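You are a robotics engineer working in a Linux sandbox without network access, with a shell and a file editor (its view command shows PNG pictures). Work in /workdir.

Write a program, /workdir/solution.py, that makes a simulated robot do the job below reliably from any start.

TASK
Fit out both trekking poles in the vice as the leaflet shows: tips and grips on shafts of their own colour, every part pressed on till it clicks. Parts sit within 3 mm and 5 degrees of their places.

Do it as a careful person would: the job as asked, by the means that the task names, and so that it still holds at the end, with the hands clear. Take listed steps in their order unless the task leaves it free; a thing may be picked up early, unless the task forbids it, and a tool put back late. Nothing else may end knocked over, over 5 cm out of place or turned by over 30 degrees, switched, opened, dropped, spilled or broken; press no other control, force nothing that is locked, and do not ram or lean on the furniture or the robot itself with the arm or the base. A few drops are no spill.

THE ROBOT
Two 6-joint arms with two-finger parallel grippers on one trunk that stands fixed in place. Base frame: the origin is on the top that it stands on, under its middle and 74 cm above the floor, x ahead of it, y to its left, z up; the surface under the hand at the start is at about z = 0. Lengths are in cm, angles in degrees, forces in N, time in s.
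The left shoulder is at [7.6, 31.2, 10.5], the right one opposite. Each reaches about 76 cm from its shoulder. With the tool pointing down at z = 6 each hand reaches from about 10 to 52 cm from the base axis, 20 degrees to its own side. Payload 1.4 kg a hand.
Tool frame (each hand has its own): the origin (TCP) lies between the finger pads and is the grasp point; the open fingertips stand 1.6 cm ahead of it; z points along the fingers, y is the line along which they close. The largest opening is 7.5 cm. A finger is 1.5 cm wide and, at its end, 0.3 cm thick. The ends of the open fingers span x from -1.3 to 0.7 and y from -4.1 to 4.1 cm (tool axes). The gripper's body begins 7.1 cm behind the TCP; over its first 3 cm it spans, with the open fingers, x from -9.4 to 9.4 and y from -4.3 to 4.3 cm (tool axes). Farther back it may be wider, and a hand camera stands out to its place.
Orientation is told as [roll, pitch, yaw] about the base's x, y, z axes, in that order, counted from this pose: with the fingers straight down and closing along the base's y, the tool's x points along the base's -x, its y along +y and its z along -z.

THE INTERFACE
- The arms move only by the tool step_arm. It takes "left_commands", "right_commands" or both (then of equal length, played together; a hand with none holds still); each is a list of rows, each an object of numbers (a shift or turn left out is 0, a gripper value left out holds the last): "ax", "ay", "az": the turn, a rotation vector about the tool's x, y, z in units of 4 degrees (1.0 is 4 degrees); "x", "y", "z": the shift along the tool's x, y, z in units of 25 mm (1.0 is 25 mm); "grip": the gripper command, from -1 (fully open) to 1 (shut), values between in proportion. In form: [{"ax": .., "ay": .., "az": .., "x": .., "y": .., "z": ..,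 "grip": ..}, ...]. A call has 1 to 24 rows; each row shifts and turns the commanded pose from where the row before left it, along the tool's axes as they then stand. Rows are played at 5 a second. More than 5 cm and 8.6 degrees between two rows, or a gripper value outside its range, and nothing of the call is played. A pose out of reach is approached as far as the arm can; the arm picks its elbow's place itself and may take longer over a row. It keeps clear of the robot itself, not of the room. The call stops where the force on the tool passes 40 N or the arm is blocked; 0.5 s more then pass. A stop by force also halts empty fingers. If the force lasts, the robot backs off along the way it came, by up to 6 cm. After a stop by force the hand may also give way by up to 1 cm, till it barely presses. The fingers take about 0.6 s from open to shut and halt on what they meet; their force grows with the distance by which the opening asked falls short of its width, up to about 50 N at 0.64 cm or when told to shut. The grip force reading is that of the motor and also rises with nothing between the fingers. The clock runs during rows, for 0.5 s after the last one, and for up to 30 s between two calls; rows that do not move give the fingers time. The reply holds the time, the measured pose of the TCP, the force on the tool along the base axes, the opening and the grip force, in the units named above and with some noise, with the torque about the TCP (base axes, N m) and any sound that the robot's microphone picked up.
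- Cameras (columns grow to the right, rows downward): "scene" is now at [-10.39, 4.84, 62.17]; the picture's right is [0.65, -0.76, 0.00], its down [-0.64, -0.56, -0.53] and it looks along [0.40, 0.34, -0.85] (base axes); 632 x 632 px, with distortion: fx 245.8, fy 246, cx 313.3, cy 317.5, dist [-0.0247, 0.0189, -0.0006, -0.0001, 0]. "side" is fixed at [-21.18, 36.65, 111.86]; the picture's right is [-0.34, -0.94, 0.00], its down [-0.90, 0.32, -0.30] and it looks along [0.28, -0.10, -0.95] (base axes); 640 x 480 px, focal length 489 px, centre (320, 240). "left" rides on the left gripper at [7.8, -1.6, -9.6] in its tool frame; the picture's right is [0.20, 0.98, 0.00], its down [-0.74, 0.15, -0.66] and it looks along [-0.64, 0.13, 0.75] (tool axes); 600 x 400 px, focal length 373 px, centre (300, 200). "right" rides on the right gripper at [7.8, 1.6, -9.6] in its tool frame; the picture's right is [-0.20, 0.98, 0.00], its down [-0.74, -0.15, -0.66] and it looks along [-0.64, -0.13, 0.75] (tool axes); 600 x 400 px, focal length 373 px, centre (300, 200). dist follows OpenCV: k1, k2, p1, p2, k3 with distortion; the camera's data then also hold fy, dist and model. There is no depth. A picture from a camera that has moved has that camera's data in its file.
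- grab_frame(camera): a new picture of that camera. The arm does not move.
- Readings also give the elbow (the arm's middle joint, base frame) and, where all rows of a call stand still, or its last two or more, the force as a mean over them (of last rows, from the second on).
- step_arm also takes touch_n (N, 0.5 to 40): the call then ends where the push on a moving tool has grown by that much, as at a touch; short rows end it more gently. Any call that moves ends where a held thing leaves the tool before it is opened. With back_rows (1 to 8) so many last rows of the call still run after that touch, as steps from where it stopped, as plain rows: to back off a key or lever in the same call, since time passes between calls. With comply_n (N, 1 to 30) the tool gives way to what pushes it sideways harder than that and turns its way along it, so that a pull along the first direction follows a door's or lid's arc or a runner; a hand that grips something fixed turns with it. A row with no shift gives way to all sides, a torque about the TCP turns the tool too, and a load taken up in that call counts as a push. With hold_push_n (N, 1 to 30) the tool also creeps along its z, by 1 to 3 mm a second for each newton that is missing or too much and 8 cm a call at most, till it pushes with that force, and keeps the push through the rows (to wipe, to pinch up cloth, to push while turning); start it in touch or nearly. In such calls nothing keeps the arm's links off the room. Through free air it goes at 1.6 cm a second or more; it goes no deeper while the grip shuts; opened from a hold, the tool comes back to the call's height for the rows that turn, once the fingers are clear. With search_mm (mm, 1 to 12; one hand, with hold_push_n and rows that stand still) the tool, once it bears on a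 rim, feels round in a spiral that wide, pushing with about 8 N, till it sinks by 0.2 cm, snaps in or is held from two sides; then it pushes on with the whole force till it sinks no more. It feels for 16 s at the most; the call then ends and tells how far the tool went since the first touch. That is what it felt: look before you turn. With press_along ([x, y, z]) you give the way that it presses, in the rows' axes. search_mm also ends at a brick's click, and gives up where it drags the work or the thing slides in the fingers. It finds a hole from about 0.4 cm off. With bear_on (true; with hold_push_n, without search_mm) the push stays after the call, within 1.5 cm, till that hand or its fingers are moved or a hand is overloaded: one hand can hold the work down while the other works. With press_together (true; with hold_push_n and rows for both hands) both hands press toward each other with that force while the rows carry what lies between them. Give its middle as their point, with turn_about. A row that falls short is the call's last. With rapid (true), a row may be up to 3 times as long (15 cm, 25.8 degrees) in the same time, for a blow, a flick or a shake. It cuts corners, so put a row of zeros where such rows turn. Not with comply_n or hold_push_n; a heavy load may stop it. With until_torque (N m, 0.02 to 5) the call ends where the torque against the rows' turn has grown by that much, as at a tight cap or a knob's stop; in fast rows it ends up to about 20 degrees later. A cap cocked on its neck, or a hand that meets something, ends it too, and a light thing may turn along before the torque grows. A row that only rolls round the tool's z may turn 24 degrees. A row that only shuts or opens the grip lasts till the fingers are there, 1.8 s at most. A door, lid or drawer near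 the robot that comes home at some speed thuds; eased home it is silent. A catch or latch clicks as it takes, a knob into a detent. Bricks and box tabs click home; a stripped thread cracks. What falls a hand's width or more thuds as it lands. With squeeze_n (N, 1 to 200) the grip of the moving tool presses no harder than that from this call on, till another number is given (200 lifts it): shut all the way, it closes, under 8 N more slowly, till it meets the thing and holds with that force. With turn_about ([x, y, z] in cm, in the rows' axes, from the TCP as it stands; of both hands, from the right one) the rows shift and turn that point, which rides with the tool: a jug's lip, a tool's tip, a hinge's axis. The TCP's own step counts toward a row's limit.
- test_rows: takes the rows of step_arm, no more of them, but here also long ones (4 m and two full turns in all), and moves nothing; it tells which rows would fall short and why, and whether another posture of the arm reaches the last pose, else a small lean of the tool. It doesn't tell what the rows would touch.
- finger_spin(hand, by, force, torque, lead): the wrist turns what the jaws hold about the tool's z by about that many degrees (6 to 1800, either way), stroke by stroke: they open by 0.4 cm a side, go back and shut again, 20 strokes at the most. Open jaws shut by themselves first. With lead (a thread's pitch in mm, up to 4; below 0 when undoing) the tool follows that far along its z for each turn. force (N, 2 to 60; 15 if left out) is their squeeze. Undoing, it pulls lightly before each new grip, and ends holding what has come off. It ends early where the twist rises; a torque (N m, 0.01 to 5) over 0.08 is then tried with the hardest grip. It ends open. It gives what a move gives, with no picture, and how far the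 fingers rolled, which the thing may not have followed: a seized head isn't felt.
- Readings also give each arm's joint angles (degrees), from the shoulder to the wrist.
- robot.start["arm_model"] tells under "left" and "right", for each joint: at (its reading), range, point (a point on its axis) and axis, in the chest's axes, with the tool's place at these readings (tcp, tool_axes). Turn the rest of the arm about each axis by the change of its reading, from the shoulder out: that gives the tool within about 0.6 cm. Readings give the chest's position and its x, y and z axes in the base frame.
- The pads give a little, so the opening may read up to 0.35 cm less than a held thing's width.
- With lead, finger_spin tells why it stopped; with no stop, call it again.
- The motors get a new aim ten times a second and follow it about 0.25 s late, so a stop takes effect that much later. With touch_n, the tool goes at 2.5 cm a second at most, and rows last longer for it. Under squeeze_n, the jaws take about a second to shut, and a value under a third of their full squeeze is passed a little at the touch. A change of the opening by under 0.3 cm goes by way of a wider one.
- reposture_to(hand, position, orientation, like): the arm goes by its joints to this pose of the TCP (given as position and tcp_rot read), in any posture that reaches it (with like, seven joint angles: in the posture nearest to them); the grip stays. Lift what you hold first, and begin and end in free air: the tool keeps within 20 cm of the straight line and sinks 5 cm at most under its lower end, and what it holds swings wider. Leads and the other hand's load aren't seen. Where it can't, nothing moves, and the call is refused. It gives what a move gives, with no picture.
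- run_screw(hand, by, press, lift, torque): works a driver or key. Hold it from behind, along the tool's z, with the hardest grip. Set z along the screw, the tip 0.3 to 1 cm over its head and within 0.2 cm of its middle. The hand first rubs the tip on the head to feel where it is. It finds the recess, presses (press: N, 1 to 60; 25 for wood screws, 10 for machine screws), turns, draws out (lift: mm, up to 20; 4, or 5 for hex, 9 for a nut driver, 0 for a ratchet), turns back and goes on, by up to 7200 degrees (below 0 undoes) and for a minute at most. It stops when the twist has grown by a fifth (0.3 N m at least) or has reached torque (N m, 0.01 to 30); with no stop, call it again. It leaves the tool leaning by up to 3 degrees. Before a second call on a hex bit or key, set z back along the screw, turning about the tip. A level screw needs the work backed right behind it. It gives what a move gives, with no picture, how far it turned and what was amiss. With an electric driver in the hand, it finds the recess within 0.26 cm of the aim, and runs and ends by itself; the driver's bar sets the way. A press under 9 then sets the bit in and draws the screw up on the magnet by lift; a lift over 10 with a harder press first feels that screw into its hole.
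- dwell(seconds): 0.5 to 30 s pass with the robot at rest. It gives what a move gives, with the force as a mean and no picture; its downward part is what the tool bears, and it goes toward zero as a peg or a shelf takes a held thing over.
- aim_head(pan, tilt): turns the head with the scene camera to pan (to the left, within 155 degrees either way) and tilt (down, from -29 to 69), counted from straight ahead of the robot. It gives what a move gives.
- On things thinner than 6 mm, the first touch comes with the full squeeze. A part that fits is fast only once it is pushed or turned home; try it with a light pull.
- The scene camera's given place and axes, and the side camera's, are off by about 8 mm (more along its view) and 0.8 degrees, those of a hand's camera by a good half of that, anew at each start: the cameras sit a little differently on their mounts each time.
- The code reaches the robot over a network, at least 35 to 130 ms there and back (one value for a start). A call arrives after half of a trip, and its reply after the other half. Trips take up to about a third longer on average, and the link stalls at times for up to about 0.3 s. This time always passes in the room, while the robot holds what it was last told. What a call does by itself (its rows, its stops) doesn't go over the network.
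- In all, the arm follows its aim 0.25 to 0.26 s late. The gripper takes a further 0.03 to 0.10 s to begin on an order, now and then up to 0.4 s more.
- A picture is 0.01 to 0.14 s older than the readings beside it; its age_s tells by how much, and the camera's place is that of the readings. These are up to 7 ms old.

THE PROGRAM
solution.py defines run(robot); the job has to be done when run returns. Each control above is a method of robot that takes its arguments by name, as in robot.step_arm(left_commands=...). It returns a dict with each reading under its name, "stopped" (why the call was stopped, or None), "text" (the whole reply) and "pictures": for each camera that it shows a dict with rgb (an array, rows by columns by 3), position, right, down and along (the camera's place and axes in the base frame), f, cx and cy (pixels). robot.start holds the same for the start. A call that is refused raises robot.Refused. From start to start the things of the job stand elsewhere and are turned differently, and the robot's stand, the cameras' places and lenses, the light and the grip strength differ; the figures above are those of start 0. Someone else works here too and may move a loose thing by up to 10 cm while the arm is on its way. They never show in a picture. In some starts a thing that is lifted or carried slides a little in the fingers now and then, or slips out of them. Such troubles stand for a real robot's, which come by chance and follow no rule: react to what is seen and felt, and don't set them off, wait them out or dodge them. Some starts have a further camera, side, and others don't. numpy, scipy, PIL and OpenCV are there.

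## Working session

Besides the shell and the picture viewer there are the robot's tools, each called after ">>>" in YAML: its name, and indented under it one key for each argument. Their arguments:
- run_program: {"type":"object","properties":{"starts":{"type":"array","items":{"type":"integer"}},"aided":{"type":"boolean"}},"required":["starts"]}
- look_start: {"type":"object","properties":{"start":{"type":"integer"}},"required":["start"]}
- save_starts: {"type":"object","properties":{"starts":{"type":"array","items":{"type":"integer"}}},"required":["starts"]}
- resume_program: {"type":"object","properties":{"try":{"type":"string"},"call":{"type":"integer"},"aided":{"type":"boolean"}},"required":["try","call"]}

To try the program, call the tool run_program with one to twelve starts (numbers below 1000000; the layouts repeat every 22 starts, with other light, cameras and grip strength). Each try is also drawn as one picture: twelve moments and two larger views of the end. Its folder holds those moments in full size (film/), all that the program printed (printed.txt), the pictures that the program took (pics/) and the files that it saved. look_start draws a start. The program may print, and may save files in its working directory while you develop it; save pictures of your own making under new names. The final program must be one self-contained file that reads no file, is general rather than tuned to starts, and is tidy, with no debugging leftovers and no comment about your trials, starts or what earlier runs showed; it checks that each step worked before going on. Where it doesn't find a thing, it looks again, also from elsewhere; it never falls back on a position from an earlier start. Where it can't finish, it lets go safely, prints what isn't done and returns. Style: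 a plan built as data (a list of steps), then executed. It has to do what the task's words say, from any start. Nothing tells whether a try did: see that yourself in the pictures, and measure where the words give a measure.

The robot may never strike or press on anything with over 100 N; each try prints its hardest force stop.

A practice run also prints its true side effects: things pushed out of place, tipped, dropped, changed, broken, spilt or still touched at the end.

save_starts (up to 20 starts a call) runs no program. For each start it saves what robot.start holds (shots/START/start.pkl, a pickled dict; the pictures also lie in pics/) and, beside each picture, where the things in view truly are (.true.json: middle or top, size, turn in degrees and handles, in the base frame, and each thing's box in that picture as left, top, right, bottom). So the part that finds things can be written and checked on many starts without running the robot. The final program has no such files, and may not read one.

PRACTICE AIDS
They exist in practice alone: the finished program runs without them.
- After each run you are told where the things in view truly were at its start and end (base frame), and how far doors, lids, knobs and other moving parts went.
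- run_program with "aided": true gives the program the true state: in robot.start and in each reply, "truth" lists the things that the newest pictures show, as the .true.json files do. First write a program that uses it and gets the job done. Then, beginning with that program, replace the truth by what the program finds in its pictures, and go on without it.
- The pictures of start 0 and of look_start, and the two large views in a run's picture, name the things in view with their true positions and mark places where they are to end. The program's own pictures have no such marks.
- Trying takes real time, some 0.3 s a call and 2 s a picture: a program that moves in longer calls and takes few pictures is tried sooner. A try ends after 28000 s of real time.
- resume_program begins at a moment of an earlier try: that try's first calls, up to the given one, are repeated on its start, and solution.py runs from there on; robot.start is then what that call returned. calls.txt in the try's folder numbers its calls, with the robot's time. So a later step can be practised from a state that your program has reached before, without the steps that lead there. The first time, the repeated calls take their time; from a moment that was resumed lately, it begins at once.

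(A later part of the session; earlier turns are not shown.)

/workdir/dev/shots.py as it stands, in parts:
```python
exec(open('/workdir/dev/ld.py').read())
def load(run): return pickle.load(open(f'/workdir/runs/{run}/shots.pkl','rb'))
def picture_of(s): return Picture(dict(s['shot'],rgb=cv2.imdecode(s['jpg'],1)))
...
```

View /workdir/dev/m0.png

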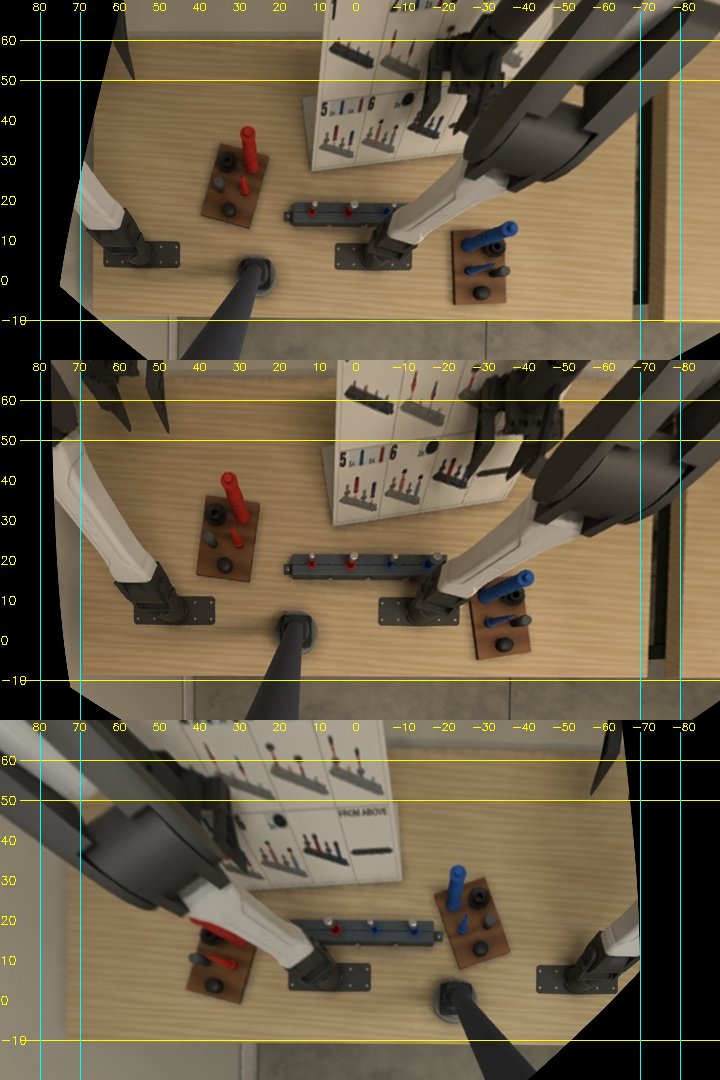

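```bash
cd /workdir; cat > dev/ov2.py <<'EOF'
# usage: ov2.py "[(run,idx),...]" cols width [nomarks]
import sys,pickle,numpy as np,cv2,functools,glob
L=functools.cache(lambda r:pickle.load(open(glob.glob(f'/workdir/runs/{r}')[0]+'/shots.pkl','rb')))
cols=int(sys.argv[2]); w=int(sys.argv[3]); ims=[]
for r,i in eval(sys.argv[1]):
    if i>=len(L(r)): continue
    s=L(r)[i]; im=cv2.resize(cv2.imdecode(s['jpg'],1),None,fx=2,fy=2,interpolation=cv2.INTER_CUBIC); im=np.uint8(255*(im/255.)**.75)
    if len(sys.argv)<5:
      for fr,uv,good in s['marks']:
        for (u,v),g in zip(uv,good): cv2.circle(im,(int(u*32-8),int(v*32-8)),30,(0,255,0) if g else (255,0,255),-1,cv2.LINE_AA,4)
    im=cv2.resize(np.ascontiguousarray(im[::-1,::-1] if 'scene' not in s['camera'] else im),(w,w*2//3),interpolation=cv2.INTER_AREA)
    cv2.putText(im,f"{r[-7:]} {i}",(4,16),0,0.55,(255,255,0),2); ims.append(im)
while len(ims)%cols: ims.append(ims[0]*0)
cv2.imwrite('/workdir/dev/m0.png',np.vstack([np.hstack(ims[i:i+cols]) for i in range(0,len(ims),cols)])[...,::-1])
EOF
python3 dev/ov2.py "[('013_start18',19),('013_start17',20),('013_start18',80),('013_start13',81),('013_start10',81),('013_start15',20)]" 3 520; grep -B12 -A3 "pic80 vice" runs/013_start18/log.txt | cut -c1-170
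```

```text
    pic78 part  [-0.   -0.    0.01  0.02 -0.01 -0.  ] ok 0.84 n=158 
    pic78 vice  [-0.01 -0.03 -0.03  0.02 -0.02  0.01] ok 0.62 n=141 {'blue basket': 0.1}
  #301 t=433 R 1 rows   [ 15.4  -29.87  14.68] F [-0.6 -1.  -0.6] w 2.99 52.7 
    pic79 part  [-0.   -0.    0.    0.01 -0.02 -0.  ] ok 0.85 n=158 
    pic79 vice  [-0.   -0.03 -0.02 -0.1  -0.03  0.09] ok 0.64 n=143 {'vice bar': 0.1}
press
  #303 t=438 R 16 rows {'touch_n': 12}  [ 15.59 -30.02  11.58] F [ 0.7 -0.6  1.8] w 2.99 52.8 
  #304 t=439 R 2 rows   [ 15.61 -29.98  11.37] F [0.8 0.8 0.7] w 2.99 53.2 
  #305 t=440 R 2 rows   [ 15.58 -29.91  11.16] F [ 0.4 -1.   0.2] w 2.99 52.9 
  #306 t=441 R 2 rows   [ 15.55 -29.92  10.97] F [ 0.4 -2.1  2.9] w 2.99 53.0 {'heard': 'snap'}
  #307 t=442 R 1 rows  grip -0.55 [ 15.55 -29.94  10.98] F [0.8 0.8 0.9] w 5.85 0.1 
  #308 t=443 R 2 rows   [ 15.66 -29.83  12.37] F [-0.1  0.4 -1. ] w 5.85 0.1 
    pic80 vice  [-0.  0.  0.  0. -0. -0.] FAILED 0.34 n=135 
    pic80 part  [-0.11  0.03 -0.13 -0.26 -0.79 -0.  ] ok 0.99 n=211 
    BELIEF blue grip [ 16.04 -30.58  10.45] foot 4.50 tilt 0.0 TRUE ([16.0, -30.5, 10.5], 0, [4.5, 16.4])
pick red cap
```

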